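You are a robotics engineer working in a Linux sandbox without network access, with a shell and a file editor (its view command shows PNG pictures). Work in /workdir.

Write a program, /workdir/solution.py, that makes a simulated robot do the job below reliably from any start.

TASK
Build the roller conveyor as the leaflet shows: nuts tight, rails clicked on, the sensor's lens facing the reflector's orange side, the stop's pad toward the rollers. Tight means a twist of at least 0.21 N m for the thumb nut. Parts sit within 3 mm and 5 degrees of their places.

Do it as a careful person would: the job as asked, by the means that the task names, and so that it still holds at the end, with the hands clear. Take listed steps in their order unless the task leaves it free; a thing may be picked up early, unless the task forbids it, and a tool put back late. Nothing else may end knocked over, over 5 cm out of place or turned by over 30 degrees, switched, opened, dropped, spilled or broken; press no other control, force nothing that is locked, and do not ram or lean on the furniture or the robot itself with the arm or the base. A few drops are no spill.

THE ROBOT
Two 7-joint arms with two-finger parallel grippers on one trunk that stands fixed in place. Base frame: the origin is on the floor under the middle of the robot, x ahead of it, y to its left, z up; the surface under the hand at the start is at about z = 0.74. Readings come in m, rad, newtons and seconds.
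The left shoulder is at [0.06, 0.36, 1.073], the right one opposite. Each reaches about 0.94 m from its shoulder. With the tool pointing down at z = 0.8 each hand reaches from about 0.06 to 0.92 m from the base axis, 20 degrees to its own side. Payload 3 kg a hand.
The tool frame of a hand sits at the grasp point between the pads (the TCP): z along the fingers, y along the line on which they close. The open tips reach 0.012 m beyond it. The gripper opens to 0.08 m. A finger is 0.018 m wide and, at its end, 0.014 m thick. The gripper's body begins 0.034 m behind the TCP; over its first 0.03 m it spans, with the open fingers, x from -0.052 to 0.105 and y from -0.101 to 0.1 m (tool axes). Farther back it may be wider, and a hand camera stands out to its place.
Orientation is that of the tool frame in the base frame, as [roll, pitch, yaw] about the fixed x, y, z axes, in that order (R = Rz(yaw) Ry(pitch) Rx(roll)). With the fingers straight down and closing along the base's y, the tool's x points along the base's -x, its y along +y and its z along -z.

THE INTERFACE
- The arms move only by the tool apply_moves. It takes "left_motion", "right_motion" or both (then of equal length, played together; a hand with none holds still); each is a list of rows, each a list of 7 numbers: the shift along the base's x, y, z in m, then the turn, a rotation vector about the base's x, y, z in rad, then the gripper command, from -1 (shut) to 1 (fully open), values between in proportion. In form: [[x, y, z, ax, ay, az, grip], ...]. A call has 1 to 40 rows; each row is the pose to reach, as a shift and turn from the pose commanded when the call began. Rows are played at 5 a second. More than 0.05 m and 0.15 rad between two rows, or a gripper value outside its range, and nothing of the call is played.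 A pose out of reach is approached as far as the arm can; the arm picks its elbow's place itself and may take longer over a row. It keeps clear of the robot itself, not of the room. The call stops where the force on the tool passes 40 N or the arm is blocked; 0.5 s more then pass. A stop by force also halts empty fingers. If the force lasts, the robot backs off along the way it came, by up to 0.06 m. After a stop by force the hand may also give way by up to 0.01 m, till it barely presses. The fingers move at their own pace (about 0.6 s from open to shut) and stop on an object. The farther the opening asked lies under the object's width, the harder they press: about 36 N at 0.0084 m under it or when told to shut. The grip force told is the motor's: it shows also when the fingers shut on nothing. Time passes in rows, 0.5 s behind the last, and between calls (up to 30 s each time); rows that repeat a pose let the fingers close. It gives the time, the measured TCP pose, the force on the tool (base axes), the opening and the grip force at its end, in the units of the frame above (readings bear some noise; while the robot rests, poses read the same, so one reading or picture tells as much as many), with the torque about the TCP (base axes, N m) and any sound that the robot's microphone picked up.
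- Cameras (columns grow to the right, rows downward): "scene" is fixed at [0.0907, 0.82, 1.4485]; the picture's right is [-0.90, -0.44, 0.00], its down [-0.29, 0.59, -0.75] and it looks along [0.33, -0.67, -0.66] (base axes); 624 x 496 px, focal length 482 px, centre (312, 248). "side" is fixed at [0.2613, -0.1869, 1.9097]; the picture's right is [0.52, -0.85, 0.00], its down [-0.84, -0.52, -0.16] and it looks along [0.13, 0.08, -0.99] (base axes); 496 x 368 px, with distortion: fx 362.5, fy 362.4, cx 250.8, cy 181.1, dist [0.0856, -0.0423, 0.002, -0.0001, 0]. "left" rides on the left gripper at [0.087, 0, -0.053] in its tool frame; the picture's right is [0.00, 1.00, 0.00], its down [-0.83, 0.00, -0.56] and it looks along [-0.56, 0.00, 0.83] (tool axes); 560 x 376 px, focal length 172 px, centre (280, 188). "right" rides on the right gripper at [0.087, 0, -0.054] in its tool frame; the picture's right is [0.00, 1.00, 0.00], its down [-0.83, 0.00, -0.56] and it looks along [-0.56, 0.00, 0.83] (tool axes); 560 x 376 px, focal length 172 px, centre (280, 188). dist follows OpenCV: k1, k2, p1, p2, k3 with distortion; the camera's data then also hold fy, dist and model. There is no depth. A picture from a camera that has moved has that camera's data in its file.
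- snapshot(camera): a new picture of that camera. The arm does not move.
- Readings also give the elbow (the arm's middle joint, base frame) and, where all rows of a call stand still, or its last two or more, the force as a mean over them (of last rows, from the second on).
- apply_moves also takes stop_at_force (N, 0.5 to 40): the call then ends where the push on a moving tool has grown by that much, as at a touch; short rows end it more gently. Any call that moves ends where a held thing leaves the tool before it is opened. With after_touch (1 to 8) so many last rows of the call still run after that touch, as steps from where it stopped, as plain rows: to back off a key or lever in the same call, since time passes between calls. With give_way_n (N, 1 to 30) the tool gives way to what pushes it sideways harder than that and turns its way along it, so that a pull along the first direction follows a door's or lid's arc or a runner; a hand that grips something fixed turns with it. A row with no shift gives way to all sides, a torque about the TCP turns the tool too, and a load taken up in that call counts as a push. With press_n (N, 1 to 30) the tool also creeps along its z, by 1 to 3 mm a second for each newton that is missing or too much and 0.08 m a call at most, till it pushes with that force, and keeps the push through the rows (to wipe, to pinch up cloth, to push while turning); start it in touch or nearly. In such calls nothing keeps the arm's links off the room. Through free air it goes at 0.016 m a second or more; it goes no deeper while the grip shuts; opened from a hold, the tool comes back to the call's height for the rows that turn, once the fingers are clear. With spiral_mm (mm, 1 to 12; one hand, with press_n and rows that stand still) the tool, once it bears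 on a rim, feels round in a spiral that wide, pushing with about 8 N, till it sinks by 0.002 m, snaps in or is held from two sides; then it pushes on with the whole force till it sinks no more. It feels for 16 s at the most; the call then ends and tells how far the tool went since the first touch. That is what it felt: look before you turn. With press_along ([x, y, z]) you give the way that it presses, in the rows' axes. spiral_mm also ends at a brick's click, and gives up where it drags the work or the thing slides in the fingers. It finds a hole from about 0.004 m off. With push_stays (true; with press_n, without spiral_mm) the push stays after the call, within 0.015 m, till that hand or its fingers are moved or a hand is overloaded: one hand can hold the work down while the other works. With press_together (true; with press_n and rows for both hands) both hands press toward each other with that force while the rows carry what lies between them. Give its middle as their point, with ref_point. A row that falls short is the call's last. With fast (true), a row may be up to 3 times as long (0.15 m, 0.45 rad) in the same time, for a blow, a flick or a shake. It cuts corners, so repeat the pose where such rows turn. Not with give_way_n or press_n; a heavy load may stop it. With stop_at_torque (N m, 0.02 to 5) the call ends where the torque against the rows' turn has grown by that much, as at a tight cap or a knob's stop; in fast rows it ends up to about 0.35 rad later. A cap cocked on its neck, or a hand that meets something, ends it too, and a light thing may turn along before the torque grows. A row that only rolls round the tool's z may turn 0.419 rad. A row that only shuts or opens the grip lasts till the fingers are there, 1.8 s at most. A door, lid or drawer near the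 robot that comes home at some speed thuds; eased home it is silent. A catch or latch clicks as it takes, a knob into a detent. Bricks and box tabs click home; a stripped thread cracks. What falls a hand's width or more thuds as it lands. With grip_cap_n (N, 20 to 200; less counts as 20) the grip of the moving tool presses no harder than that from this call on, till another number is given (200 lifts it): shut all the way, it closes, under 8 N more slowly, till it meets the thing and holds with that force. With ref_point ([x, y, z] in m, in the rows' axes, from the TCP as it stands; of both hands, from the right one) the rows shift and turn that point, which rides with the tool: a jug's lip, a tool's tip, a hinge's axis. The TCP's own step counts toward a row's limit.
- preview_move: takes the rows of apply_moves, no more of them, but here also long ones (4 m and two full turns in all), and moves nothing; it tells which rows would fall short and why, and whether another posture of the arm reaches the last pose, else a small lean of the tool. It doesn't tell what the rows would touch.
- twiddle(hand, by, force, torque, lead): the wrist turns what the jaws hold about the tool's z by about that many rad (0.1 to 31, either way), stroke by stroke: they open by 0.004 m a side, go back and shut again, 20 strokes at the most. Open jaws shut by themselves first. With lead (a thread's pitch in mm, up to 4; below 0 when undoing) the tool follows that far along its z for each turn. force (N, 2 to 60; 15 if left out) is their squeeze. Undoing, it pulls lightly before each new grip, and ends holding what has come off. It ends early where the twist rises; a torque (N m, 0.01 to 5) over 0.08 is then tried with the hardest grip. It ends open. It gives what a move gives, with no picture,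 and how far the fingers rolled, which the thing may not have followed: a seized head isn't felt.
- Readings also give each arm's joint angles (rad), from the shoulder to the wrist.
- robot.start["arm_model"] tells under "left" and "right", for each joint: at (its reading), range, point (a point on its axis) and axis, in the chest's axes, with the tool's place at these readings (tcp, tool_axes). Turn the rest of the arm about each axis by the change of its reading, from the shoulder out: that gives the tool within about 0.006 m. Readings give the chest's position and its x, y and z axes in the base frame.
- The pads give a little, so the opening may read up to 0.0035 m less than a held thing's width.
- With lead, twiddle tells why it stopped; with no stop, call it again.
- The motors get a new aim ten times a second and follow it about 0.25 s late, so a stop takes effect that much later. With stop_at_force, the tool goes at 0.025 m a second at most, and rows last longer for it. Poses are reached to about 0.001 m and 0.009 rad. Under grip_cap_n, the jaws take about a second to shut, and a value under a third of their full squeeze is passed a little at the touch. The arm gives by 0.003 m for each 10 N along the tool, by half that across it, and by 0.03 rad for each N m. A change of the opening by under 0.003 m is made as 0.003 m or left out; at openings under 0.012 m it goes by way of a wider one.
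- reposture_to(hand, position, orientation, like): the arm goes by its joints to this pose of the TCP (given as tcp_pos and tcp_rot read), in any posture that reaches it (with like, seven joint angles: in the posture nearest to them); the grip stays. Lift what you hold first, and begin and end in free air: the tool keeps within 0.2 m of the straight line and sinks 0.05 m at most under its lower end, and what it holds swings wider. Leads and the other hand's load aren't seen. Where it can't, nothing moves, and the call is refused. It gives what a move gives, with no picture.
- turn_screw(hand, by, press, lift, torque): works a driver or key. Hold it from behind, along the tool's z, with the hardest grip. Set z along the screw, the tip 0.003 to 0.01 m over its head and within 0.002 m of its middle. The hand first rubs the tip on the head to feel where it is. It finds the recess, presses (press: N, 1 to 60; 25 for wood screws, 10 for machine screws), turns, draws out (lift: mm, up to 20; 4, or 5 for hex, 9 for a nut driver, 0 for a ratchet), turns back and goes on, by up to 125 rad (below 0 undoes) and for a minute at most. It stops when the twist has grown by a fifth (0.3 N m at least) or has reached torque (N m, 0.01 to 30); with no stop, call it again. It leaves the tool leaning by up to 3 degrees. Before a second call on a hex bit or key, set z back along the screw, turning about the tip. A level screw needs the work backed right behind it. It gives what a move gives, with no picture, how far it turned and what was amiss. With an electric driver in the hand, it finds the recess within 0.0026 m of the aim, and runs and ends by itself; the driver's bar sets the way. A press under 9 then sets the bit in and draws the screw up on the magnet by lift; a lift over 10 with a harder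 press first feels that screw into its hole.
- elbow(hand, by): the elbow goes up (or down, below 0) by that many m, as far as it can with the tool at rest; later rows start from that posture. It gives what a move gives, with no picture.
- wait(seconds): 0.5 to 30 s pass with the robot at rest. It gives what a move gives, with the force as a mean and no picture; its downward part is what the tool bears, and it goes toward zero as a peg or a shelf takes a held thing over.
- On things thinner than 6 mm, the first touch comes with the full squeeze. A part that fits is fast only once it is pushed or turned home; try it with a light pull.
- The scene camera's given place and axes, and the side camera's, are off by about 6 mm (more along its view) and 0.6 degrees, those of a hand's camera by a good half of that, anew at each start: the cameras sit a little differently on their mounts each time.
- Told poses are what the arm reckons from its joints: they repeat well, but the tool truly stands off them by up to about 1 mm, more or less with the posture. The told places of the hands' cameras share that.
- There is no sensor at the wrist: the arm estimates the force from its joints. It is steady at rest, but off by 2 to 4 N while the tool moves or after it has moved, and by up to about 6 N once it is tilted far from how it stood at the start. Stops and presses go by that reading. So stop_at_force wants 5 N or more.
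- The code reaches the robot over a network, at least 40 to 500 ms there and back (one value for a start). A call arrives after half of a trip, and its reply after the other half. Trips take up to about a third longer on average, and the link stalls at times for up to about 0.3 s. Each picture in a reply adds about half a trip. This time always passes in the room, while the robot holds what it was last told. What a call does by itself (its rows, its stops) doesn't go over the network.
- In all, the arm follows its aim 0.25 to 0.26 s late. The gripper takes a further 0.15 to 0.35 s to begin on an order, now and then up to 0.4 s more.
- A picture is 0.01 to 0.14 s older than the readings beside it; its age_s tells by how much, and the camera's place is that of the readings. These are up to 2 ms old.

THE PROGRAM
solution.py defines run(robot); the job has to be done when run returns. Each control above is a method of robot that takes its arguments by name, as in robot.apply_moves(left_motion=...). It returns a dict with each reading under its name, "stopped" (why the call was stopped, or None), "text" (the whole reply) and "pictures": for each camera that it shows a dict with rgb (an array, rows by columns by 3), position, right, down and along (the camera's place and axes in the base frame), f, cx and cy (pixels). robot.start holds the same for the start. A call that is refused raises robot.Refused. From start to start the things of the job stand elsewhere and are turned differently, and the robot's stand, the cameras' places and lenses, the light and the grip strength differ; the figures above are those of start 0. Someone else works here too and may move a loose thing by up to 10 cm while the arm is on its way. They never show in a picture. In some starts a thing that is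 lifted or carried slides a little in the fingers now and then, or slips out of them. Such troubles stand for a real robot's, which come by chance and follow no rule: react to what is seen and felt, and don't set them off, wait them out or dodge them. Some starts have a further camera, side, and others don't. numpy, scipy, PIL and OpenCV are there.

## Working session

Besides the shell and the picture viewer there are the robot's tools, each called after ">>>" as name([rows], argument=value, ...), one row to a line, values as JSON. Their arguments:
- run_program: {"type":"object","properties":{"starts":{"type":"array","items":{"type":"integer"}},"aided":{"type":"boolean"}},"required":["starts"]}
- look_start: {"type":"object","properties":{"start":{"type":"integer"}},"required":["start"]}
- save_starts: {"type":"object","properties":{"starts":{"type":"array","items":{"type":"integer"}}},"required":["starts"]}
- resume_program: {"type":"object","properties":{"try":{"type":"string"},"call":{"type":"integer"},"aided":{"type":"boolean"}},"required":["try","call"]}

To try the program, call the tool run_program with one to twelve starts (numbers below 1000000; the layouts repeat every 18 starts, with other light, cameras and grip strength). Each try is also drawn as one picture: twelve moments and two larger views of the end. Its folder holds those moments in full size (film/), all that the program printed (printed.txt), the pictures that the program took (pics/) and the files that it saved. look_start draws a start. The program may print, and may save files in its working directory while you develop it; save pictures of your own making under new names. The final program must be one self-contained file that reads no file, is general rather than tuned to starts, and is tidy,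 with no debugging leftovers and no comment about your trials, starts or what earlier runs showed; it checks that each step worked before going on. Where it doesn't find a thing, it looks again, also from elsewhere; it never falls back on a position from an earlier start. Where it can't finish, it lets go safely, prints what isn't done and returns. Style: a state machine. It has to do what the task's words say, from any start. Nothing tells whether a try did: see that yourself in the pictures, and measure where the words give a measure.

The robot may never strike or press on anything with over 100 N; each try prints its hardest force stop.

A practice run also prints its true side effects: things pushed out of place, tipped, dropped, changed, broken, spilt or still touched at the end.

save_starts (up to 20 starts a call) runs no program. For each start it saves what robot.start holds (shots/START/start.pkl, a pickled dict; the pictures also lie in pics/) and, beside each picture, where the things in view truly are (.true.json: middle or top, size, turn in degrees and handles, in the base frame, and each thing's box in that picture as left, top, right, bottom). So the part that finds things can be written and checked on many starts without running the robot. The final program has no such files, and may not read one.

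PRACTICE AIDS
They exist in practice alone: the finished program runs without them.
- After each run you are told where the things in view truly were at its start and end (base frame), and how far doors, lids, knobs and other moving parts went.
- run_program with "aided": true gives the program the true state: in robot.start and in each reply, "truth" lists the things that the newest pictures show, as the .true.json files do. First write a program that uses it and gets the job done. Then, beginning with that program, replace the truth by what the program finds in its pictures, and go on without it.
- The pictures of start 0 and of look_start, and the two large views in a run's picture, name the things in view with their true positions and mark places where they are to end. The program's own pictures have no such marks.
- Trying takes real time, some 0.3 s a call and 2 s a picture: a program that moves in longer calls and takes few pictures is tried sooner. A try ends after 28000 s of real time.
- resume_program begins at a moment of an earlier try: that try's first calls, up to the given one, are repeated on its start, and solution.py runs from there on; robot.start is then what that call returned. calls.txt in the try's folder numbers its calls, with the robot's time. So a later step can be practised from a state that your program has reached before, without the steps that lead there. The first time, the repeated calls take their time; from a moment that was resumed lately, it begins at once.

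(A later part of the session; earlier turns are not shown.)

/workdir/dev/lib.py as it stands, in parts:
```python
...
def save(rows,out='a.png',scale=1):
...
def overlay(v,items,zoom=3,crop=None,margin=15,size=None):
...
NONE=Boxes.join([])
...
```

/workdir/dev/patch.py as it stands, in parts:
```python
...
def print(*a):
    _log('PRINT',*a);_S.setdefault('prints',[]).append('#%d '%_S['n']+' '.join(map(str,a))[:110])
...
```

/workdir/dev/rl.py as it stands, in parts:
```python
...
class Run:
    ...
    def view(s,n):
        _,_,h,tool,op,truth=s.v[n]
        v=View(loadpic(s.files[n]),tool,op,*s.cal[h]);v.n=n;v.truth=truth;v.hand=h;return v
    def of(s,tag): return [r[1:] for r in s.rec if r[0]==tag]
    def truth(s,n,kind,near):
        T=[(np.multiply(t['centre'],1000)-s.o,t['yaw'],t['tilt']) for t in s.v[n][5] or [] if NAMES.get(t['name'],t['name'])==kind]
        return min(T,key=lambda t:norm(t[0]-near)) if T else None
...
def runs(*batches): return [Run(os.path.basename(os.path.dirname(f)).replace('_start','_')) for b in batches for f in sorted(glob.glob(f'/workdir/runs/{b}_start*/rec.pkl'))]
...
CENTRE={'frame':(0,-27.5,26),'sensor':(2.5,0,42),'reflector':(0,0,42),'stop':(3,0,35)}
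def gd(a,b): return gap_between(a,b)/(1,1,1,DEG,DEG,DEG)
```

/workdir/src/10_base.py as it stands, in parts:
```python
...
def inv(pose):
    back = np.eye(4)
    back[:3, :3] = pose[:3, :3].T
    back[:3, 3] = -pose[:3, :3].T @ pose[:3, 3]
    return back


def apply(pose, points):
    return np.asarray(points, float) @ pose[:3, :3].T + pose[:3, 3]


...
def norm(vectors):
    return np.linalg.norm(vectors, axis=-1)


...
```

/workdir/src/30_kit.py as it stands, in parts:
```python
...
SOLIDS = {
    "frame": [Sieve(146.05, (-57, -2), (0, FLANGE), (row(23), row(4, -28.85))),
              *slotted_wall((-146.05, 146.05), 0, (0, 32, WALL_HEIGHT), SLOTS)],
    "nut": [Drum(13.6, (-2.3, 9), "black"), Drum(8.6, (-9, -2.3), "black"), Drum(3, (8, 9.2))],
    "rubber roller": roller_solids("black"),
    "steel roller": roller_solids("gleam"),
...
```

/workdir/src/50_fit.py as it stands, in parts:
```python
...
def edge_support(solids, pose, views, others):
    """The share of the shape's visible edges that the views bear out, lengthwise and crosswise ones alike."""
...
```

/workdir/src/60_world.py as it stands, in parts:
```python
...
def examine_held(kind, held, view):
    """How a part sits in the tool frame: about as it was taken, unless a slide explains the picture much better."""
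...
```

>>> run_program(starts=[2,5,9,12], aided=true)

```text
start 2: the program ran to its end; ended at 302 s after 202 calls; force stops 0; side effects: none; picture: runs/016_start2/film.png
truly, at the start (base frame, m): side frame middle [0.588, 0.278, 0.766], turned 172.0 degrees; side frame middle [0.582, 0.418, 0.766], turned -17.0 degrees; steel roller middle [0.452, -0.263, 0.756], turned 60.0 degrees; steel roller middle [0.412, 0.068, 0.75], turned 91.0 degrees; steel roller middle [0.619, -0.496, 0.75], turned -171.0 degrees; steel roller middle [0.54, -0.065, 0.763], turned -169.0 degrees; rubber roller middle [0.507, -0.163, 0.763], turned -106.0 degrees; steel roller middle [0.793, -0.249, 0.75], turned 36.0 degrees; rubber roller middle [0.778, -0.153, 0.75], turned -32.0 degrees; steel roller middle [0.633, 0.043, 0.763], turned -148.0 degrees; light sensor middle [0.427, -0.088, 0.788], turned 140.0 degrees; reflector middle [0.371, -0.098, 0.782], turned 100.0 degrees; end stop middle [0.377, -0.172, 0.775], turned 134.0 degrees; thumb nut middle [0.37, 0.295, 0.749], turned -32.0 degrees; guide rail middle [0.569, -0.371, 0.749], turned 0.0 degrees; thumb nut middle [0.424, 0.094, 0.749], turned 49.0 degrees
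truly, at the end (base frame, m): side frame middle [0.673, 0.02, 0.779], turned 90.0 degrees; side frame middle [0.582, 0.418, 0.766], turned -17.0 degrees; steel roller middle [0.452, -0.263, 0.756], turned 60.0 degrees; steel roller middle [0.412, 0.068, 0.75], turned 91.0 degrees; steel roller middle [0.619, -0.496, 0.75], turned -171.0 degrees; steel roller middle [0.375, 0.158, 0.75], turned -179.0 degrees; rubber roller middle [0.507, -0.163, 0.763], turned -106.0 degrees; steel roller middle [0.793, -0.249, 0.75], turned 36.0 degrees; rubber roller middle [0.778, -0.153, 0.75], turned -32.0 degrees; steel roller middle [0.434, 0.19, 0.75], turned 180.0 degrees; light sensor middle [0.427, -0.088, 0.788], turned 140.0 degrees; reflector middle [0.371, -0.098, 0.782], turned 100.0 degrees; end stop middle [0.377, -0.172, 0.775], turned 134.0 degrees; thumb nut middle [0.37, 0.295, 0.749], turned -32.0 degrees; guide rail middle [0.569, -0.371, 0.749], turned 0.0 degrees; thumb nut middle [0.424, 0.094, 0.749], turned 49.0 degrees
calls 202 pics 69 sim 301.5 real 497 cpu 88 7 fails #202 Not done: near frame, far nut, near nut, rubber roller in slot 4, rubber roller in slot 2, steel roller in slo

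start 5: the program ran to its end; ended at 909 s after 418 calls; force stops 0; side effects: rc mirror on the floor; picture: runs/016_start5/film.png
truly, at the start (base frame, m): side frame middle [0.645, 0.342, 0.766], turned 179.0 degrees; side frame middle [0.628, 0.453, 0.766], turned 172.0 degrees; steel roller middle [0.47, -0.218, 0.76], turned 0.0 degrees; steel roller middle [0.55, -0.218, 0.76], turned 0.0 degrees; steel roller middle [0.684, -0.504, 0.75], turned 98.0 degrees; steel roller middle [0.605, 0.122, 0.763], turned -142.0 degrees; rubber roller middle [0.688, 0.053, 0.763], turned 163.0 degrees; steel roller middle [0.651, -0.239, 0.756], turned 108.0 degrees; rubber roller middle [0.436, -0.36, 0.75], turned 4.0 degrees; steel roller middle [0.819, -0.161, 0.75], turned 24.0 degrees; light sensor middle [0.524, 0.215, 0.782], turned -44.0 degrees; reflector middle [0.518, 0.12, 0.782], turned -128.0 degrees; end stop middle [0.458, -0.023, 0.781], turned -5.0 degrees; thumb nut middle [0.511, -0.081, 0.749], turned 101.0 degrees; guide rail middle [0.665, -0.338, 0.749], turned 14.0 degrees; thumb nut middle [0.434, 0.234, 0.749], turned -98.0 degrees
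truly, at the end (base frame, m): side frame middle [0.579, 0.07, 0.779], turned -90.0 degrees; side frame middle [0.723, 0.07, 0.779], turned 90.0 degrees; steel roller middle [0.65, 0.123, 0.788], turned -90.0 degrees; steel roller middle [0.65, 0.088, 0.788], turned -90.0 degrees; steel roller middle [0.65, 0.157, 0.788], turned 90.0 degrees; steel roller middle [0.65, 0.192, 0.788], turned 90.0 degrees; rubber roller middle [0.65, 0.052, 0.788], turned -90.0 degrees; steel roller middle [0.651, -0.052, 0.788], turned 90.0 degrees; rubber roller middle [0.651, -0.017, 0.788], turned 90.0 degrees; steel roller middle [0.651, 0.017, 0.788], turned 90.0 degrees; light sensor middle [0.635, 0.375, 0.782], turned -90.0 degrees; reflector middle [0.092, 0.152, 0.007], turned 87.0 degrees; end stop middle [0.458, -0.023, 0.781], turned -5.0 degrees; thumb nut middle [0.561, 0.07, 0.765], turned 78.0 degrees; guide rail middle [0.695, 0.07, 0.807], turned 90.0 degrees; thumb nut middle [0.739, 0.07, 0.765], turned -99.0 degrees
calls 418 pics 100 sim 909.3 real 1432 cpu 111 8 fails #418 Not done: reflector, sensor, stop

start 9: the program ran to its end; ended at 606 s after 238 calls; force stops 0; side effects: none; picture: runs/016_start9/film.png
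truly, at the start (base frame, m): side frame middle [0.571, 0.392, 0.766], turned -180.0 degrees; side frame middle [0.624, 0.498, 0.766], turned -172.0 degrees; steel roller middle [0.42, -0.168, 0.76], turned 0.0 degrees; steel roller middle [0.57, 0.113, 0.763], turned -91.0 degrees; steel roller middle [0.778, 0.105, 0.75], turned 178.0 degrees; steel roller middle [0.551, -0.148, 0.756], turned -96.0 degrees; rubber roller middle [0.474, -0.046, 0.75], turned 2.0 degrees; steel roller middle [0.618, -0.421, 0.75], turned -174.0 degrees; rubber roller middle [0.772, -0.233, 0.75], turned -28.0 degrees; steel roller middle [0.767, -0.065, 0.75], turned -173.0 degrees; light sensor middle [0.471, 0.048, 0.782], turned -159.0 degrees; reflector middle [0.542, -0.088, 0.782], turned -38.0 degrees; end stop middle [0.399, 0.245, 0.775], turned 113.0 degrees; thumb nut middle [0.467, 0.204, 0.749], turned 96.0 degrees; guide rail middle [0.55, -0.27, 0.749], turned 5.0 degrees; thumb nut middle [0.386, -0.013, 0.749], turned 119.0 degrees
truly, at the end (base frame, m): side frame middle [0.528, 0.121, 0.779], turned -90.0 degrees; side frame middle [0.673, 0.12, 0.779], turned 90.0 degrees; steel roller middle [0.42, -0.168, 0.76], turned 0.0 degrees; steel roller middle [0.419, 0.528, 0.75], turned 0.0 degrees; steel roller middle [0.778, 0.105, 0.75], turned 178.0 degrees; steel roller middle [0.551, -0.148, 0.756], turned -96.0 degrees; rubber roller middle [0.6, 0.103, 0.788], turned -90.0 degrees; steel roller middle [0.618, -0.421, 0.75], turned -174.0 degrees; rubber roller middle [0.805, -0.167, 0.75], turned -27.0 degrees; steel roller middle [0.767, -0.065, 0.75], turned -173.0 degrees; light sensor middle [0.582, 0.426, 0.782], turned -89.0 degrees; reflector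 middle [0.542, -0.088, 0.782], turned -38.0 degrees; end stop middle [0.399, 0.245, 0.775], turned 113.0 degrees; thumb nut middle [0.511, 0.12, 0.765], turned -88.0 degrees; guide rail middle [0.55, -0.27, 0.749], turned 5.0 degrees; thumb nut middle [0.689, 0.12, 0.765], turned 118.0 degrees
calls 238 pics 69 sim 606.4 real 997 cpu 114 9 fails #238 Not done: rubber roller in slot 2, steel roller in slot 8, steel roller in slot 7, steel roller in slot 6, ste

start 12: the program ran to its end; ended at 360 s after 209 calls; force stops 0; side effects: none; picture: runs/016_start12/film.png
truly, at the start (base frame, m): side frame middle [0.569, 0.327, 0.766], turned 2.0 degrees; side frame middle [0.6, 0.418, 0.766], turned -178.0 degrees; steel roller middle [0.38, 0.004, 0.75], turned -172.0 degrees; steel roller middle [0.54, -0.017, 0.763], turned 167.0 degrees; steel roller middle [0.571, -0.405, 0.75], turned 121.0 degrees; steel roller middle [0.635, 0.013, 0.763], turned 113.0 degrees; rubber roller middle [0.412, -0.222, 0.758], turned -9.0 degrees; steel roller middle [0.519, -0.138, 0.75], turned 90.0 degrees; rubber roller middle [0.428, -0.407, 0.75], turned 4.0 degrees; steel roller middle [0.634, -0.081, 0.763], turned -103.0 degrees; light sensor middle [0.425, -0.083, 0.788], turned 28.0 degrees; reflector middle [0.473, 0.167, 0.782], turned -157.0 degrees; end stop middle [0.565, -0.231, 0.781], turned 139.0 degrees; thumb nut middle [0.551, 0.527, 0.749], turned -146.0 degrees; guide rail middle [0.538, -0.303, 0.749], turned -178.0 degrees; thumb nut middle [0.414, 0.188, 0.749], turned -140.0 degrees
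truly, at the end (base frame, m): side frame middle [0.641, 0.317, 0.766], turned 0.0 degrees; side frame middle [0.6, 0.418, 0.766], turned -179.0 degrees; steel roller middle [0.38, 0.004, 0.75], turned -172.0 degrees; steel roller middle [0.677, -0.406, 0.75], turned 180.0 degrees; steel roller middle [0.571, -0.405, 0.75], turned 121.0 degrees; steel roller middle [0.687, 0.022, 0.763], turned 102.0 degrees; rubber roller middle [0.412, -0.222, 0.758], turned -9.0 degrees; steel roller middle [0.519, -0.138, 0.75], turned 90.0 degrees; rubber roller middle [0.428, -0.407, 0.75], turned 4.0 degrees; steel roller middle [0.723, -0.345, 0.75], turned 0.0 degrees; light sensor middle [0.425, -0.083, 0.788], turned 28.0 degrees; reflector middle [0.473, 0.167, 0.782], turned -157.0 degrees; end stop middle [0.565, -0.231, 0.781], turned 139.0 degrees; thumb nut middle [0.551, 0.527, 0.749], turned -146.0 degrees; guide rail middle [0.538, -0.303, 0.749], turned -178.0 degrees; thumb nut middle [0.414, 0.188, 0.749], turned -140.0 degrees
calls 209 pics 56 sim 359.8 real 661 cpu 90 6 fails #209 Not done: far frame, near frame, far nut, near nut, rubber roller in slot 4, rubber roller in slot 2, steel ro
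```

```bash
cd /workdir; for s in 2 5 9 12; do echo "--- $s"; grep -n PRINT runs/016_start$s/log.txt | cut -c1-150; done; grep -B6 -m1 PRINT runs/016_start2/log.txt | cut -c1-180
```

```text
--- 2
41:PRINT approach: the frame is not where it was
68:PRINT approach: the steel roller is not where it was
79:PRINT approach: the nut is not where it was
94:PRINT grasp: the fingers met something at the nut
108:PRINT grasp: the fingers met something at the nut
122:PRINT grasp: the fingers met something at the nut
136:PRINT grasp: the fingers met something at the nut
147:PRINT Not done: near frame, far nut, near nut, rubber roller in slot 4, rubber roller in slot 2, steel roller in slot 8, steel roller in slot 7, s
--- 5
34:PRINT carry: the left arm was stopped: stopped in row 16 (left hand): the held thing left the tool; the commanded pose is now the measured one
234:PRINT carry: the left arm was stopped: stopped in row 4 (left hand): the held thing left the tool; the commanded pose is now the measured one
243:PRINT choose: no way found for the reflector
246:PRINT choose: no way found for the reflector
249:PRINT choose: no way found for the reflector
252:PRINT choose: no way found for the reflector
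255:PRINT choose: no way found for the reflector
258:PRINT choose: no way found for the reflector
262:PRINT Not done: reflector, sensor, stop
--- 9
36:PRINT carry: the left arm was stopped: stopped in row 4 (left hand): the held thing left the tool; the commanded pose is now the measured one
57:PRINT approach: the steel roller is not where it was
125:PRINT approach: the rubber roller is not where it was
134:PRINT choose: no way found for the rubber roller in slot 2
137:PRINT choose: no way found for the rubber roller in slot 2
140:PRINT choose: no way found for the rubber roller in slot 2
143:PRINT choose: no way found for the rubber roller in slot 2
146:PRINT choose: no way found for the rubber roller in slot 2
149:PRINT choose: no way found for the rubber roller in slot 2
153:PRINT Not done: rubber roller in slot 2, steel roller in slot 8, steel roller in slot 7, steel roller in slot 6, steel roller in slot 5, steel rol
--- 12
36:PRINT set_down: the steel roller does not go into its place
39:PRINT carry: the right arm was stopped: stopped in row 25 (right hand): the held thing left the tool; the commanded pose is now the measured one
62:PRINT carry: the right arm was stopped: stopped in row 9 (right hand): the held thing left the tool; the commanded pose is now the measured one
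81:PRINT carry: the right arm was stopped: stopped in row 6 (right hand): the held thing left the tool; the commanded pose is now the measured one
112:PRINT set_down: the frame does not go into its place
133:PRINT set_down: the frame does not go into its place
140:PRINT Not done: far frame, near frame, far nut, near nut, rubber roller in slot 4, rubber roller in slot 2, steel roller in slot 8, steel roller i
   #74 STOP stopped in row 8 (left hand): the force on the tool changed by as much as was asked; the c heard None F [0.5, -1.4, 1.8] [-224.4  140.2   14.6] y179.9 t0.3
   feel #74 left 3.7 err [-0.2 -0.1  3.7  0.1 -0.1  0.2] F [0.5, -1.4, 1.8] w74.0
   sight steel roller [77] m0.30 [-225.5  140.    -2.4] y90.2 t0.3 d [-0.5 -0.   0.3 -0.3 -0.   0.2] terr[-0.5  2.   0.3] yaw-179.0 tilt4
.. choose #77
== #78 t141 far frame | frame fit left [-14.4 229.6  31. ] y-8.3 t1.0 18 -> [45.  0. 44.] y-90.0 t0.0 16 cost 0.2 1s
   sight frame [81, 83] m0.38 [-14.6 231.  -12.9] y171.8 t0.6 d [-0.3  0.6  0.1 -0.4  0.1  0.1] terr[-16.7 -46.1   0.1] yaw170.0 tilt0
PRINT approach: the frame is not where it was
```

```bash
cd /workdir; cat > dev/lg.sh <<'EOF'
# usage: lg.sh run_start from to
sed -n "$2,$3p" /workdir/runs/${1%_*}_start${1#*_}/log.txt | grep -v -E "^\.\. choose|force on the tool changed|> recover|missing \{\}" | sed -E 's/ +/ /g; s/\[ /[/g; s/ F \[[^]]*\]//; s/; the commanded.*heard/ heard/; s/; the commanded.*//' | cut -c1-165
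EOF
sh dev/lg.sh 016_2 42 96
```

```text
 feel #84 left 0.2 err [-0.1 -0.4 -0.2 -0. -0.1 -0.1] w17.8
 > search #84
 sight frame [86, 88, 90] m0.62 [-8.5 423.3 -12.6] y-17.3 t0.6 d [-0.8 -0. -0.1 -0.1 0.1 0.2] terr[1.4 -0.7 0.4] yaw-17.0 tilt0
 sight nut [86, 88, 90] m0.33 [-175. 74. -3.7] y0.0 t0.8 d [1.2 -0. 0.3 0.5 -0.1 0. ] terr[1. 0. 0.] yaw49.0 tilt0
 sight nut [86, 88, 90] m0.15 [-228.1 275.9 -3.9] y-0.0 t0.1 d [0. 0. 0. 0. 0. 0.] terr[1.9 0.9 -0.2] yaw-32.0 tilt0
 sight steel roller [86, 88, 90] m0.15 [-189.3 47.8 -2.4] y1.3 t1.4 d [0. 0. 0. 0. 0. 0.] terr[-1.3 -0.2 0.3] yaw91.0 tilt176
 sight steel roller [86, 88, 90] m0.38 [-164.3 169.6 -2.9] y89.8 t0.2 d [0.2 0.2 0. -0. 0. -0.4] terr[1.7 -0.4 -0.2] yaw180.0 tilt4
 sight steel roller [86, 88, 90] m0.15 [-225.5 140. -2.4] y90.2 t0.3 d [0. 0. 0. 0. 0. 0.] terr[-0.5 2. 0.3] yaw-179.0 tilt4
 sight frame [86, 88, 90] m0.10 [-13.4 229.7 -13. ] y172.7 t0.5 d [0.9 -0.7 -0. -1.4 0.3 1.1] terr[-15.8 -46.9 -0.5] yaw170.0 tilt0
 found frame m0.58 [2.7 276.9 -12.7] y170.4 t0.6 terr[1.3 -0.3 0.3] yaw170.0 tilt0
 found nut m0.21 [-174.5 76.2 10.5] y0.0 t3.3 terr[1.5 2.2 14.2] yaw49.0 tilt0
 found steel roller m0.31 [-159.5 173.7 15.9] y90.8 t0.4 terr[6.5 3.7 18.6] yaw180.0 tilt4
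 found steel roller m0.23 [-78.5 425.9 0.4] y165.7 t0.5 terr[87.5 255.9 3.1] yaw180.0 tilt4
== #91 t158 far frame | frame fit left [2.6 276.4 31.3] y-9.6 t0.6 18 -> [45. 0. 44.] y-90.0 t0.0 16 cost 0.1 1s
 sight frame [93, 95] m0.63 [3.3 276.8 -13.2] y170.4 t0.8 d [0.7 -0.1 -0.4 0.1 -0. 0.1] terr[1.9 -0.4 -0.1] yaw170.0 tilt0
 feel #97 left -0.2 err [-0. -0. -0.2 -0.1 0.1 -0.2] w18.5
 grip w4.1 g 37.9
 align #100 held d [-1. -0.1 0.1 -0.4 0. -0.4] drift [0. -0.4 -0.2 0.1 0.1 -0. ] prior terr[0.5 0. -0. ] yaw91.0 tilt0 post terr[0.2 -0.4 0.3] 
 feel #102 left 3.7 err [0.3 -0.3 3.7 -0. -0.4 -0. ] w4.1
 sight frame [105] m0.57 [45.6 -0.9 -0.4] y90.1 t0.7 d [0.6 -0.9 -0.4 -0.1 -0.7 0.1] terr[-0.2 -0.8 -0.4] yaw90.0 tilt0
== #107 t194 near frame | steel roller ASIDE left [-79.3 422. 17.6] y-104.3 t13.0 80 -> [-60. 260. 14.9] y-90.0 t0.0 80 cost 2.9 2s
 sight steel roller [109, 111] m0.18 [-77.8 426.3 0.3] y164.3 t0.6 d [0.7 0.5 -0.1 0. 0.1 -1.4] terr[88.2 256.3 3. ] yaw180.0 tilt4
PRINT approach: the steel roller is not where it was
 feel #112 left -0.1 err [0.2 -0.3 0.1 0. -0. -0.2] w79.9
 > search #112
 sight frame [114, 116, 118] m0.62 [-7.6 423.8 -13. ] y-17.2 t0.7 d [0.2 0.5 -0.5 -0.1 0.1 0.3] terr[2.4 -0.2 0. ] yaw-17.0 tilt0
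 sight steel roller [114, 116, 118] m0.17 [-81.2 434.4 1. ] y167.8 t0.2 d [-2.8 8.5 0.6 -0.1 -0.7 2. ] terr[84.8 264.4 3.7] yaw180.0 tilt4
 found steel roller m0.25 [46.3 391.8 0.8] y160.5 t0.0 terr[212.3 221.8 3.5] yaw180.0 tilt4
== #122 t211 near frame | nut ASIDE left [-174.2 76.8 22.4] y-45.0 t3.3 41 -> [-210. 125. 8.3] y-30.0 t0.0 39 cost 0.0 1s
 sight nut [124, 126] m0.13 [-175.7 75.3 8.4] y0.0 t3.2 d [-1.2 -0.9 -2. 0. -0.3 0. ] terr[0.3 1.3 12.1] yaw49.0 tilt0
PRINT approach: the nut is not where it was
 feel #127 left 0.5 err [-0.2 -0. -0.5 0. -0.3 0.1] w41.1
 > search #127
 sight nut [129, 131, 133] m0.48 [-175.8 74.8 -3.8] y-0.0 t1.2 d [0.3 0.7 0.1 -0.1 0.1 -0. ] terr[0.2 0.8 -0.1] yaw49.0 tilt0
 sight steel roller [129, 131, 133] m0.34 [-164.1 170.9 -2.7] y90.2 t0.6 d [0.4 1.6 0.2 0.3 0. 0. ] terr[1.9 0.9 -0. ] yaw180.0 tilt4
 sight steel roller [129, 131, 133] m0.12 [-163.6 174.6 15.9] y88.4 t0.2 d [-4.1 0.8 -0. 0.2 -0. -2.4] terr[2.4 4.6 18.6] yaw180.0 tilt4
 sight nut [129, 131, 133] m0.47 [-176.3 74.6 -3.4] y-0.0 t3.8 d [-1.8 -1.6 -13.9 -0. 1. -0.1] terr[-0.3 0.6 0.3] yaw49.0 tilt0
 found steel roller m0.37 [-225.5 139.4 -1.8] y90.7 t0.6 terr[-0.5 1.4 0.9] yaw-179.0 tilt4
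== #137 t232 near frame | nut ASIDE left [-176.2 74.3 8.1] y-15.0 t1.2 41 -> [-105. 260. 8.3] y15.0 t0.0 39 cost 0.0 1s
 sight nut [139, 141] m0.48 [-176. 74.9 -3.9] y-0.0 t0.8 d [0.2 0.9 0. 0.4 0.7 -0. ] terr[0. 0.9 -0.2] yaw49.0 tilt0
 feel #143 left 10.4 err [0.7 -0.6 10.4 0. -0.1 -0.1] w41.1
PRINT grasp: the fingers met something at the nut
 feel #144 left 0.4 err [0. -0.1 -0.4 0. -0.1 0. ] w41.1
```

```bash
cd /workdir; sh dev/lg.sh 016_12 20 104 | grep -v " feel"; echo; sh dev/lg.sh 016_5 196 243
```

```text
== #47 t66 far frame | steel roller ASIDE right [35.1 -57.1 17. ] y22.8 t0.4 34 -> [75. -475. 4.3] y-90.0 t0.0 32 cost 0.5 2s
 sight steel roller [49, 51] m0.34 [33.5 -58.1 9.6] y22.6 t2.3 d [-1.6 -1. -0.3 -0.7 1.7 -0.2] terr[-1.5 -1.1 -0.7] yaw113.0 tilt4
 grip w18.9 g 37.5
 align #56 held d [-0.9 0. -2.9 -0. -4. -0. ] drift [0. 0. 0. 0. -0. 0.] prior terr[-1.3 1.5 1. ] yaw0.0 tilt5 post terr[-1.3 0.6 3.9] 
PRINT set_down: the steel roller does not go into its place
 #72 STOP stopped in row 25 (right hand): the held thing left the tool heard thud [32.3 -58.7 60.2] y22.6 t6.4
PRINT carry: the right arm was stopped: stopped in row 25 (right hand): the held thing left the tool
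 > search #73
 sight steel roller [75, 77, 79] m0.39 [-59.7 -88.2 10. ] y77.4 t0.4 d [-0.3 -0.7 -0.1 -0. 0. 0.7] terr[0.3 -1.2 -0.3] yaw167.0 tilt4
 sight steel roller [75, 77, 79] m0.39 [33.9 -150.8 9.9] y166.9 t0.2 d [-0.5 -0. -0. 0. 0. -0. ] terr[-0.1 0.2 -0.4] yaw-103.0 tilt4
 sight steel roller [75, 77, 79] m0.16 [36.3 -59.3 54.7] y26.8 t3.3 d [3.3 -0.9 -1.1 -0.2 0.9 4.2] terr[-0.7 -1.3 44.4] yaw113.0 tilt0
 found steel roller m0.35 [36.4 -58.2 10. ] y22.2 t0.2 terr[-0.6 -0.2 -0.3] yaw113.0 tilt0
== #80 t146 far frame | steel roller ASIDE right [-56.2 -73.9 17.2] y76.7 t0.4 34 -> [75. -461. 4.3] y90.0 t0.0 32 cost 1.0 1s
 sight steel roller [82, 84] m0.43 [-59.8 -87.7 10.1] y77.1 t0.2 d [-0.4 -0.3 0.1 -0.6 0.1 0.4] terr[0.2 -0.7 -0.2] yaw167.0 tilt4
 grip w18.9 g 37.7
 align #89 held d [-1.3 0.3 0.4 -0. 0.1 -0.1] drift [0. 0. 0. 0. 0. 0.] prior terr[-1.1 -0.9 0. ] yaw-180.0 tilt3 post terr[-1.5 0.4 -0.4] 
 sight steel roller [94] m0.38 [75.5 -475.3 -3.1] y89.9 t0.1 d [0.5 -0.3 -0.4 -0.1 -0. -0.1] terr[-1.5 0.7 -0.4] yaw180.0 tilt4
== #95 t176 far frame | steel roller ASIDE right [34.4 -150.8 16.9] y-13.1 t0.2 34 -> [120. -415. 4.3] y90.0 t0.0 32 cost 0.8 1s
 sight steel roller [97, 99] m0.44 [34.8 -151.1 9.8] y166.8 t1.0 d [0.4 -0.3 -0.1 0.3 1.1 -0.1] terr[0.8 -0.1 -0.5] yaw-103.0 tilt4
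 grip w18.9 g 38.0
 #103 STOP stopped in row 9 (right hand): the held thing left the tool heard None [52.2 -205.2 117. ] y8.0 t0.8
PRINT carry: the right arm was stopped: stopped in row 9 (right hand): the held thing left the tool
 > search #104
 sight rail [106, 108, 110] m0.65 [154.3 -278.9 -3.8] y99.6 t1.4 d [0. 0. 0.2 -0.2 -0.1 -0.1] terr[216.3 94.1 -0.1] yaw-178.0 tilt0
 sight stop [106, 108, 110] m0.37 [-37.6 -299. -7.6] y-40.6 t0.5 d [-0.2 -0.5 -0.4 -0.1 -0. 1.2] terr[-0.2 -0.2 -0.9] yaw139.0 tilt0
 sight steel roller [106, 108, 110] m0.54 [-81.2 -207.3 -1.1] y-0.4 t0.2 d [-0.1 0.3 0.1 0. 0. -0. ] terr[-0.2 0.7 1.6] yaw90.0 tilt49
 sight steel roller [106, 108, 110] m0.37 [36.4 -58.2 9.8] y22.1 t0.2 d [-0.1 -0. -0.2 0. -0. -0.2] terr[-0.6 -0.2 -0.5] yaw113.0 tilt0
 sight steel roller [106, 108, 110] m0.09 [53. -209. 110.3] y-175.5 t0.6 d [1.4 -3.7 0.3 0.1 -0.4 -3.5] terr[-18. -70. 100.] yaw63.0 tilt170
 found steel roller m0.55 [-84.2 -208.2 19.2] y0.1 t0.6 terr[-3.2 -0.2 21.9] yaw90.0 tilt49
 preview right hand would fall short: row 4, 5, 6, 7 (row 4: joint 7 at its end (1 is at the shoulder); short by 0.002 m and 0.628 rad; another posture of the arm re
 preview right hand would fall short: row 4, 5, 6, 7 (row 4: joint 7 at its end (1 is at the shoulder); short by 0.002 m and 0.628 rad; another posture of the arm re
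== #113 t198 far frame | steel roller ASIDE right [49.4 -52.9 17. ] y22.2 t0.2 34 -> [120. -401. 4.3] y90.0 t0.0 32 cost 1.3 4s
 sight steel roller [115, 117] m0.35 [36.2 -58.2 10.1] y22.3 t0.1 d [-0.3 -0. 0.1 0. -0.1 0.1] terr[-0.8 -0.2 -0.2] yaw113.0 tilt0
 grip w18.7 g 37.6
 #121 STOP stopped in row 6 (right hand): the held thing left the tool heard None [50.2 -57.6 116.9] y23.0 t0.0
PRINT carry: the right arm was stopped: stopped in row 6 (right hand): the held thing left the tool
 > search #122
 sight steel roller [124, 126, 128] m0.13 [33. -60.3 109.5] y23.0 t0.3 d [-4.3 2.9 -0.2 -0.1 0.3 0. ] terr[-52. -14.3 99.2] yaw102.0 tilt41
 found steel roller m0.45 [71.2 -139.7 10.3] y153.6 t0.3 terr[0.2 -0.7 0. ] yaw63.0 tilt170
== #129 t227 far frame | steel roller ASIDE right [58.7 -133.5 17.4] y153.6 t0.3 34 -> [120. -401. 4.3] y90.0 t0.0 32 cost 1.2 2s
 sight steel roller [131, 133] m0.38 [70.7 -139.9 10.5] y153.7 t0.2 d [-0.5 -0.2 0.2 -0.2 -0.4 0. ] terr[-0.3 -0.9 0.2] yaw63.0 tilt170
 grip w18.7 g 38.1
 align #138 held d [-0.4 -0.2 0.7 0. -0.5 -0.2] drift [0. 0. 0. 0. -0. 0.] prior terr[-1.1 0.5 0.8] yaw1.0 tilt171 post terr[-0.9 1. 0.1] 
 sight steel roller [143] m0.41 [122.2 -415.3 -2.8] y89.9 t0.2 d [2.2 -0.3 -0.1 -0.2 -0. -0.1] terr[-0.8 -0.3 -0.1] yaw0.0 tilt176
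== #143 t260 far frame | frame fit left [1.9 320.5 31.2] y1.5 t0.6 13 -> [45. 0. 44.] y-90.0 t0.0 16 cost 1.0 1s
 sight frame [147, 149] m0.67 [2.3 321.6 -13. ] y-178.3 t0.7 d [0.4 0.7 -0.2 0.2 0.1 0.2] terr[1.5 0.8 0.1] yaw-178.0 tilt0
 grip w3.8 g 37.8
 align #154 held d [1.8 1.6 0.8 -0.6 0.1 -0.3] drift [0.1 -0.1 -0.4 -0. 0. -0. ] prior terr[-1.3 -2. -0.1] yaw90.0 tilt0 post terr[-0.2 -0.1 -0.1] 

== #348 t759 steel roller in slot 1 | steel roller fit right [26. -298.7 13. ] y17.9 t13.0 25 -> [27. -122.5 58. ] y0.0 t0.0 24 cost 4.6 4s
 sight steel roller [350, 352] m0.42 [1.8 -308.7 2.7] y17.8 t0.6 d [0.7 0.4 -0.2 -0.1 0.3 -0.2] terr[0.8 0.3 -0.6] yaw108.0 tilt139
 feel #354 left -0.1 err [0. 0.4 -0.2 -0.1 0.1 0.2] w25.2
 grip w18.5 g 42.4
 align #357 held d [-0.3 -0.3 1.7 0. -0.5 0.2] drift [2.6 0. 0.4 0.1 1.1 -0.6] prior terr[1. 0.1 -0.4] yaw90.0 tilt154 post terr[-1.8 -0.2 -2.5] 
 feel #359 left 0.1 err [-0.3 -0.6 0.1 -0. -0.2 -0.2] w18.5
 sight steel roller [362] m0.32 [1.7 -122.6 35.2] y-0.9 t0.1 d [1.7 -0.1 0.2 0. -0.1 -0.9] terr[0.7 -0.6 -0.1] yaw90.0 tilt150
== #363 t785 far rail | rail fit right [15.4 -408.1 3.7] y13.8 t0.1 26 -> [45. -0. 62.] y90.0 t0.0 24 cost 0.1 0s
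 sight rail [365, 367] m0.62 [15.8 -408.1 -3.8] y13.7 t0.2 d [0.4 -0. -0. -0. -0.3 -0.1] terr[0.8 -0.1 -0.1] yaw14.0 tilt0
 feel #369 left 0.0 err [-0.2 -0.1 0. -0. 0.2 -0.2] w25.9
 grip w10.9 g 42.0
 align #372 held d [-0.1 0.2 0.9 -0. -0.9 0. ] drift [-0.4 0.2 0.5 0.1 -0.2 0. ] prior terr[0.6 -0.5 -0.6] yaw90.0 tilt0 post terr[0.8 -0.6 -2. ] 
 feel #374 left 3.2 err [0.7 -0.7 3.2 0.7 0. 0. ] w10.9
 sight rail [377] m0.64 [45.5 0.5 53.6] y89.9 t0.4 d [0.5 0.5 -0.9 0.4 0. -0.1] terr[0.5 0.5 -1.7] yaw90.0 tilt0
== #377 t809 far rail fasten right [45. 0. 76.] y90.0 t0.0 0.0
 feel #380 left 19.0 err [0.1 0.2 19. -0.1 -0.1 0.1] w0.0
== #382 t818 near rail | rail fit right [-136.8 -204.6 4.1] y-1.7 t0.8 21 -> [-45. -90. 62.] y90.0 t0.0 24 cost 3.2 0s
 sight rail [384, 386] m0.58 [-46.2 -207.7 -3.3] y178.2 t0.8 d [0.6 -0.6 -0.1 0.1 0.1 -0.1] terr[-91.2 -207.7 -57.6] yaw90.0 tilt0
 feel #388 left -0.2 err [0.1 -0. -0.2 -0.1 -0.1 -0.1] w21.0
 grip w10.9 g 42.1
 align #391 held d [-1.4 0.4 0.1 0. -0.5 -0. ] drift [0.5 -0.2 0.8 0.1 0.2 -0. ] prior terr[-89.2 0.3 30.1] yaw90.0 tilt0 post terr[-90.3 1.9 29.2] 
 feel #393 left 3.2 err [0.5 0.2 3.2 0.4 -0. 0.2] w10.9
 sight rail [396] m0.64 [-43.8 0.9 52.5] y90.0 t0.4 d [1.2 0.9 -2. 0.3 -0.1 0. ] terr[-88.8 0.9 -1.8] yaw90.0 tilt0
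== #396 t843 near rail fasten right [-45. 0. 76.] y90.0 t0.0 0.0
 feel #399 left 18.9 err [0.3 0.2 18.9 0.1 -0. 0.1] w0.0
== #400 t852 reflector | reflector fit left [-195.2 94.6 66.4] y-0.2 t0.1 48 -> [60. 172. 82.] y180.0 t0.0 46 cost 1.1 0s
 sight reflector [404, 406] m0.50 [-190.4 94.9 -15.6] y-0.7 t0.1 d [4.8 0.2 0. 0. -0.1 -0.5] terr[2.6 -0.2 -2.9] yaw90.0 tilt0
 feel #408 left -0.2 err [-0.4 0.1 -0.2 -0.2 0.2 -0.1] w47.9
 grip w33.3 g 42.3
 #410 STOP stopped in row 4 (left hand): the held thing left the tool heard None [-191.5 94.9 146. ] y-0.9 t0.2
PRINT carry: the left arm was stopped: stopped in row 4 (left hand): the held thing left the tool
 #411 STOP None heard thud [-190.9 94.4 171.3] y-0.9 t0.1
 feel #411 left -0.3 err [0.5 -0.5 0.3 -0. -0.1 -0. ] w80.1
 > search #411
 sight reflector [413, 415, 417] m0.10 [-188.6 91.9 60.2] y0.9 t0.4 d [2.6 -3.1 -4. -0.4 -0.1 1.8] terr[369.4 10.2 847.9] yaw87.0 tilt90
 found reflector m0.23 [-115. -32.9 14.4] y-177.5 t97.7 terr[401.4 -115.6 754.5] yaw87.0 tilt90
PRINT choose: no way found for the reflector
```

```bash
cd /workdir/dev; cat > t11.py <<'EOF'
from rl import *
for r in runs(*sys.argv[1:]):
    last=None
    for k,n,h,h2,goal,target,job,parts in r.of('align'):
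        if last is not None and n-last<3: continue
        last=n;v=r.view(n);c=np.array(CENTRE.get(k,(0,0,0)),float);t=r.truth(n,k,apply(v.tool@h,c))
        if not t: continue
        tc=apply(inv(v.tool),t[0]);d=tc-apply(h,c)
        if norm(d)>40: continue
        h3=examine_held(k,h,v)
        print(r.name,n,k[:6],'true',d.round(1),'est',(apply(h3,c)-apply(h,c)).round(1),'pitch %.1f'%gd(h,h3)[4],'sup %.2f %.2f'%tuple(edge_support(SOLIDS[k],v.tool@x,[v],NONE) for x in (h,h3)))
EOF
python3 t11.py 016; cd ..; grep -E "twiddle|heard (snap|click)|fasten" runs/016_start5/log.txt | cut -c1-60,100-190;  sh dev/lg.sh 016_5 28 34; sh dev/lg.sh 016_9 31 36
```

```text
016_12 56 steel  true [-1.5  1.3  1. ] est [-0.9  0.  -2.9] pitch -4.0 sup 0.20 0.30
016_12 89 steel  true [-0.9 -1.1  0. ] est [-1.3  0.3  0.4] pitch 0.1 sup 0.33 0.41
016_12 138 steel  true [ 0.5 -1.1  0.8] est [-0.4 -0.2  0.7] pitch -0.5 sup 0.35 0.37
016_12 154 frame true [ 2.   1.3 -0.1] est [1.8 1.3 0.5] pitch 0.1 sup 0.19 0.69
016_12 171 frame true [ 0.1 -0.4 -1. ] est [-2.   0.  -0.2] pitch -2.3 sup 0.48 0.80
016_12 186 frame true [ 2.   1.5 -0.6] est [1.3 1.5 0.1] pitch 0.2 sup 0.18 0.79
016_12 203 frame true [ 0.4 -1.1 -0.4] est [-2.1 -0.5 -0. ] pitch -2.0 sup 0.36 0.74
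016_2 57 steel  true [-1.1 -2.3  0.1] est [-1.5 -0.8  0.3] pitch -1.8 sup 0.17 0.30
016_2 72 steel  true [-0.9  1.6  0. ] est [-0.8  0.2 -0. ] pitch -0.2 sup 0.26 0.30
016_2 100 frame true [-0.  -0.5 -0. ] est [-0.9 -0.3 -0.1] pitch 0.0 sup 0.47 0.61
016_5 57 rubber true [-0.   0.7  0.2] est [-1.3  0.2  0.3] pitch -0.9 sup 0.48 0.60
016_5 88 frame true [-0.7 -0.1 -0.3] est [-0.7 -0.2 -0. ] pitch 0.2 sup 0.61 0.69
016_5 103 frame true [ 0.   0.6 -0.4] est [-0.6 -0.  -0.7] pitch 0.2 sup 0.65 0.74
016_5 118 nut true [-0.5 -0.8  0.3] est [ 0.8 -0.6  0.1] pitch 0.5 sup 0.52 0.74
016_5 154 nut true [ 0.9 -0.2 -0.5] est [ 0.9 -0.8 -0.6] pitch 0.2 sup 0.56 0.67
016_5 193 sensor true [ 0.9 -0.9 -2.1] est [-1.  -0.7 -0.9] pitch 0.8 sup 0.17 0.29
016_5 208 reflec true [ 2.  -0.4 -2. ] est [-0.3  0.5 -0.5] pitch 0.4 sup 0.41 0.61
016_5 240 rubber true [ 1.2 -0.1 -0.6] est [-0.3 -0.6  1.2] pitch -1.3 sup 0.44 0.61
016_5 258 rubber true [0.8 1.  3. ] est [0.4 0.3 0.7] pitch 1.4 sup 0.37 0.56
016_5 274 steel  true [ 0.8 -0.5  0.7] est [ 0.5 -0.4  0.7] pitch -1.7 sup 0.28 0.35
016_5 290 steel  true [1.2 0.7 0.6] est [-0.7  0.6  0.8] pitch -0.2 sup 0.22 0.28
016_5 307 steel  true [1.  0.4 0.2] est [0.7 0.3 0.6] pitch -0.7 sup 0.26 0.26
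016_5 323 steel  true [ 1.7  0.1 -0.1] est [0.6 0.  1. ] pitch -0.0 sup 0.30 0.30
016_5 338 steel  true [0.8 0.8 0.6] est [0.6 0.4 0.4] pitch -0.1 sup 0.31 0.33
016_5 357 steel  true [ 1.  -0.1 -0.4] est [-0.3 -0.3  1.7] pitch -0.5 sup 0.31 0.35
016_5 372 rail true [-0.5  0.6 -0.6] est [-0.1  0.2  0.9] pitch -0.9 sup 0.59 0.72
016_9 57 steel  true [-1.1  1.  -1. ] est [-2.7 -0.1 -3.7] pitch -8.0 sup 0.21 0.41
016_9 90 frame true [ 1.5  0.  -0.7] est [ 0.6 -0.  -0.4] pitch 0.3 sup 0.59 0.71
016_9 119 frame true [ 1.1 -0.2  0. ] est [ 1.2 -0.7  0.4] pitch -0.2 sup 0.48 0.71
016_9 134 nut true [ 0.8 -1.9 -1. ] est [ 0.5 -0.8 -0.2] pitch -0.4 sup 0.51 0.62
016_9 165 nut true [ 0.5 -0.9  0.4] est [ 0.7 -0.9  0.3] pitch 0.8 sup 0.43 0.71
016_9 180 sensor true [ 2.7  1.8 -3.3] est [-0.9  0.8 -0.9] pitch 1.1 sup 0.14 0.26
016_9 219 rubber true [ 1.7 -0.3 -0.5] est [-0.2  0.1  1.3] pitch -0.1 sup 0.53 0.65
== #129 t247 far nut fasten left [88.9  0.  25.8] y0.0 t0.0 
   twiddle 0.017 2 the twist at the wrist rose to the torque
   twiddle 0.244 2 the twist at the wrist rose to the torque
== #213 t444 near nut fasten left [-88.9   0.   25.8] y0.0 t
   twiddle 0.244 2 the twist at the wrist rose to the torque
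   twiddle 0.244 2 the twist at the wrist rose to the torque
== #377 t809 far rail fasten right [45.  0. 76.] y90.0 t0.0 
   #380 STOP stopped in row 17 (right hand): the force on th the heard snap F [-0.1, -0.9, 1.2] [45.1  0.2 77. ] y90.1 t0.2
== #396 t843 near rail fasten right [-45.   0.  76.] y90.0 t
   #399 STOP stopped in row 17 (right hand): the force on th the heard snap F [-1.0, -2.0, 4.2] [-44.7   0.2  76.9] y90.1 t0.1
== #63 t132 far frame | steel roller ASIDE left [-36.7 40.7 17.1] y-51.5 t0.2 34 -> [89. 485. 4.3] y-0.0 t0.0 32 cost 0.7 1s
 sight steel roller [65, 67] m0.45 [-45.3 51.7 9.7] y128.4 t0.3 d [0.1 0.1 -0.4 0.3 0.3 -0.1] terr[-0.3 -0.3 -0.6] yaw-142.0 tilt4
 feel #69 left 0.4 err [0.6 0.3 0.4 -0.3 -0.1 0.2] w34.3
 grip w18.9 g 42.2
 #71 STOP stopped in row 16 (left hand): the held thing left the tool heard thud [85.2 468.3 117.2] y-1.9 t0.1
PRINT carry: the left arm was stopped: stopped in row 16 (left hand): the held thing left the tool
== #65 t123 far frame | frame fit left [28.3 350.6 31.1] y8.2 t0.5 18 -> [45. 0. 44.] y-90.0 t0.0 16 cost 0.1 2s
 sight frame [67, 69] m0.68 [28.6 350.7 -13.8] y-171.7 t0.8 d [0.3 -0.4 -0.9 0.3 0.1 0. ] terr[0.7 -0.5 -0.7] yaw-172.0 tilt0
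 feel #71 left -0.1 err [0. -0.4 -0.1 0.1 0.1 0.1] w18.4
 grip w3.7 g 35.9
 #73 STOP stopped in row 4 (left hand): the held thing left the tool heard None [28.6 350.1 105. ] y8.2 t0.7
PRINT carry: the left arm was stopped: stopped in row 4 (left hand): the held thing left the tool
```

```bash
cd /workdir/dev; grep -A2 "align #57" ../runs/016_start9/log.txt | cut -c1-150;  grep -A2 "align #56" ../runs/016_start12/log.txt | tail -1| cut -c1-150; python3 - <<'EOF'
from rl import *
ims=[]
for nm,ns in (('016_12',(56,)),('016_9',(57,180)),('016_5',(258,193))):
  r=Run(nm)
  for k,n,h,h2,goal,target,job,parts in r.of('align'):
    if n in ns:
        v=r.view(n);v.rgb=np.uint8(255*(v.rgb/255.)**.7);ims.append(overlay(v,[(SOLIDS[k],v.tool@h),(SOLIDS[k],v.tool@h2)],crop=(235,130,325,320),zoom=3.3))
save([ims])
EOF
```

```text
   align #57 held d [-2.7 -0.1 -3.7  0.  -8.  -0.1] drift [ 0.  0.  0.  0.  0. -0.] prior terr[ 1.  -1.1 -1. ] yaw0.0 tilt5 post terr[1.1 1.7 2.7] 
   align #59 held d [-0.2 -0.2  0.1  0.   0.3  0. ] drift [ 0.  0.  0.  0.  0. -0.] prior terr[1.  1.8 2.6] yaw0.0 tilt9 post terr[1.2 2.  2.5] 
   #61 STOP stopped in row 9 (left hand): the force on the tool changed by as much as was asked; the c heard None F [-0.4, -0.6, 1.2] [-179.7  408.2  
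   feel #58 left 8.0 err [ 0.7  0.2  8.  -0.1 -0.1 -0. ] F [0.1, 0.0, 4.3] w18.6
```

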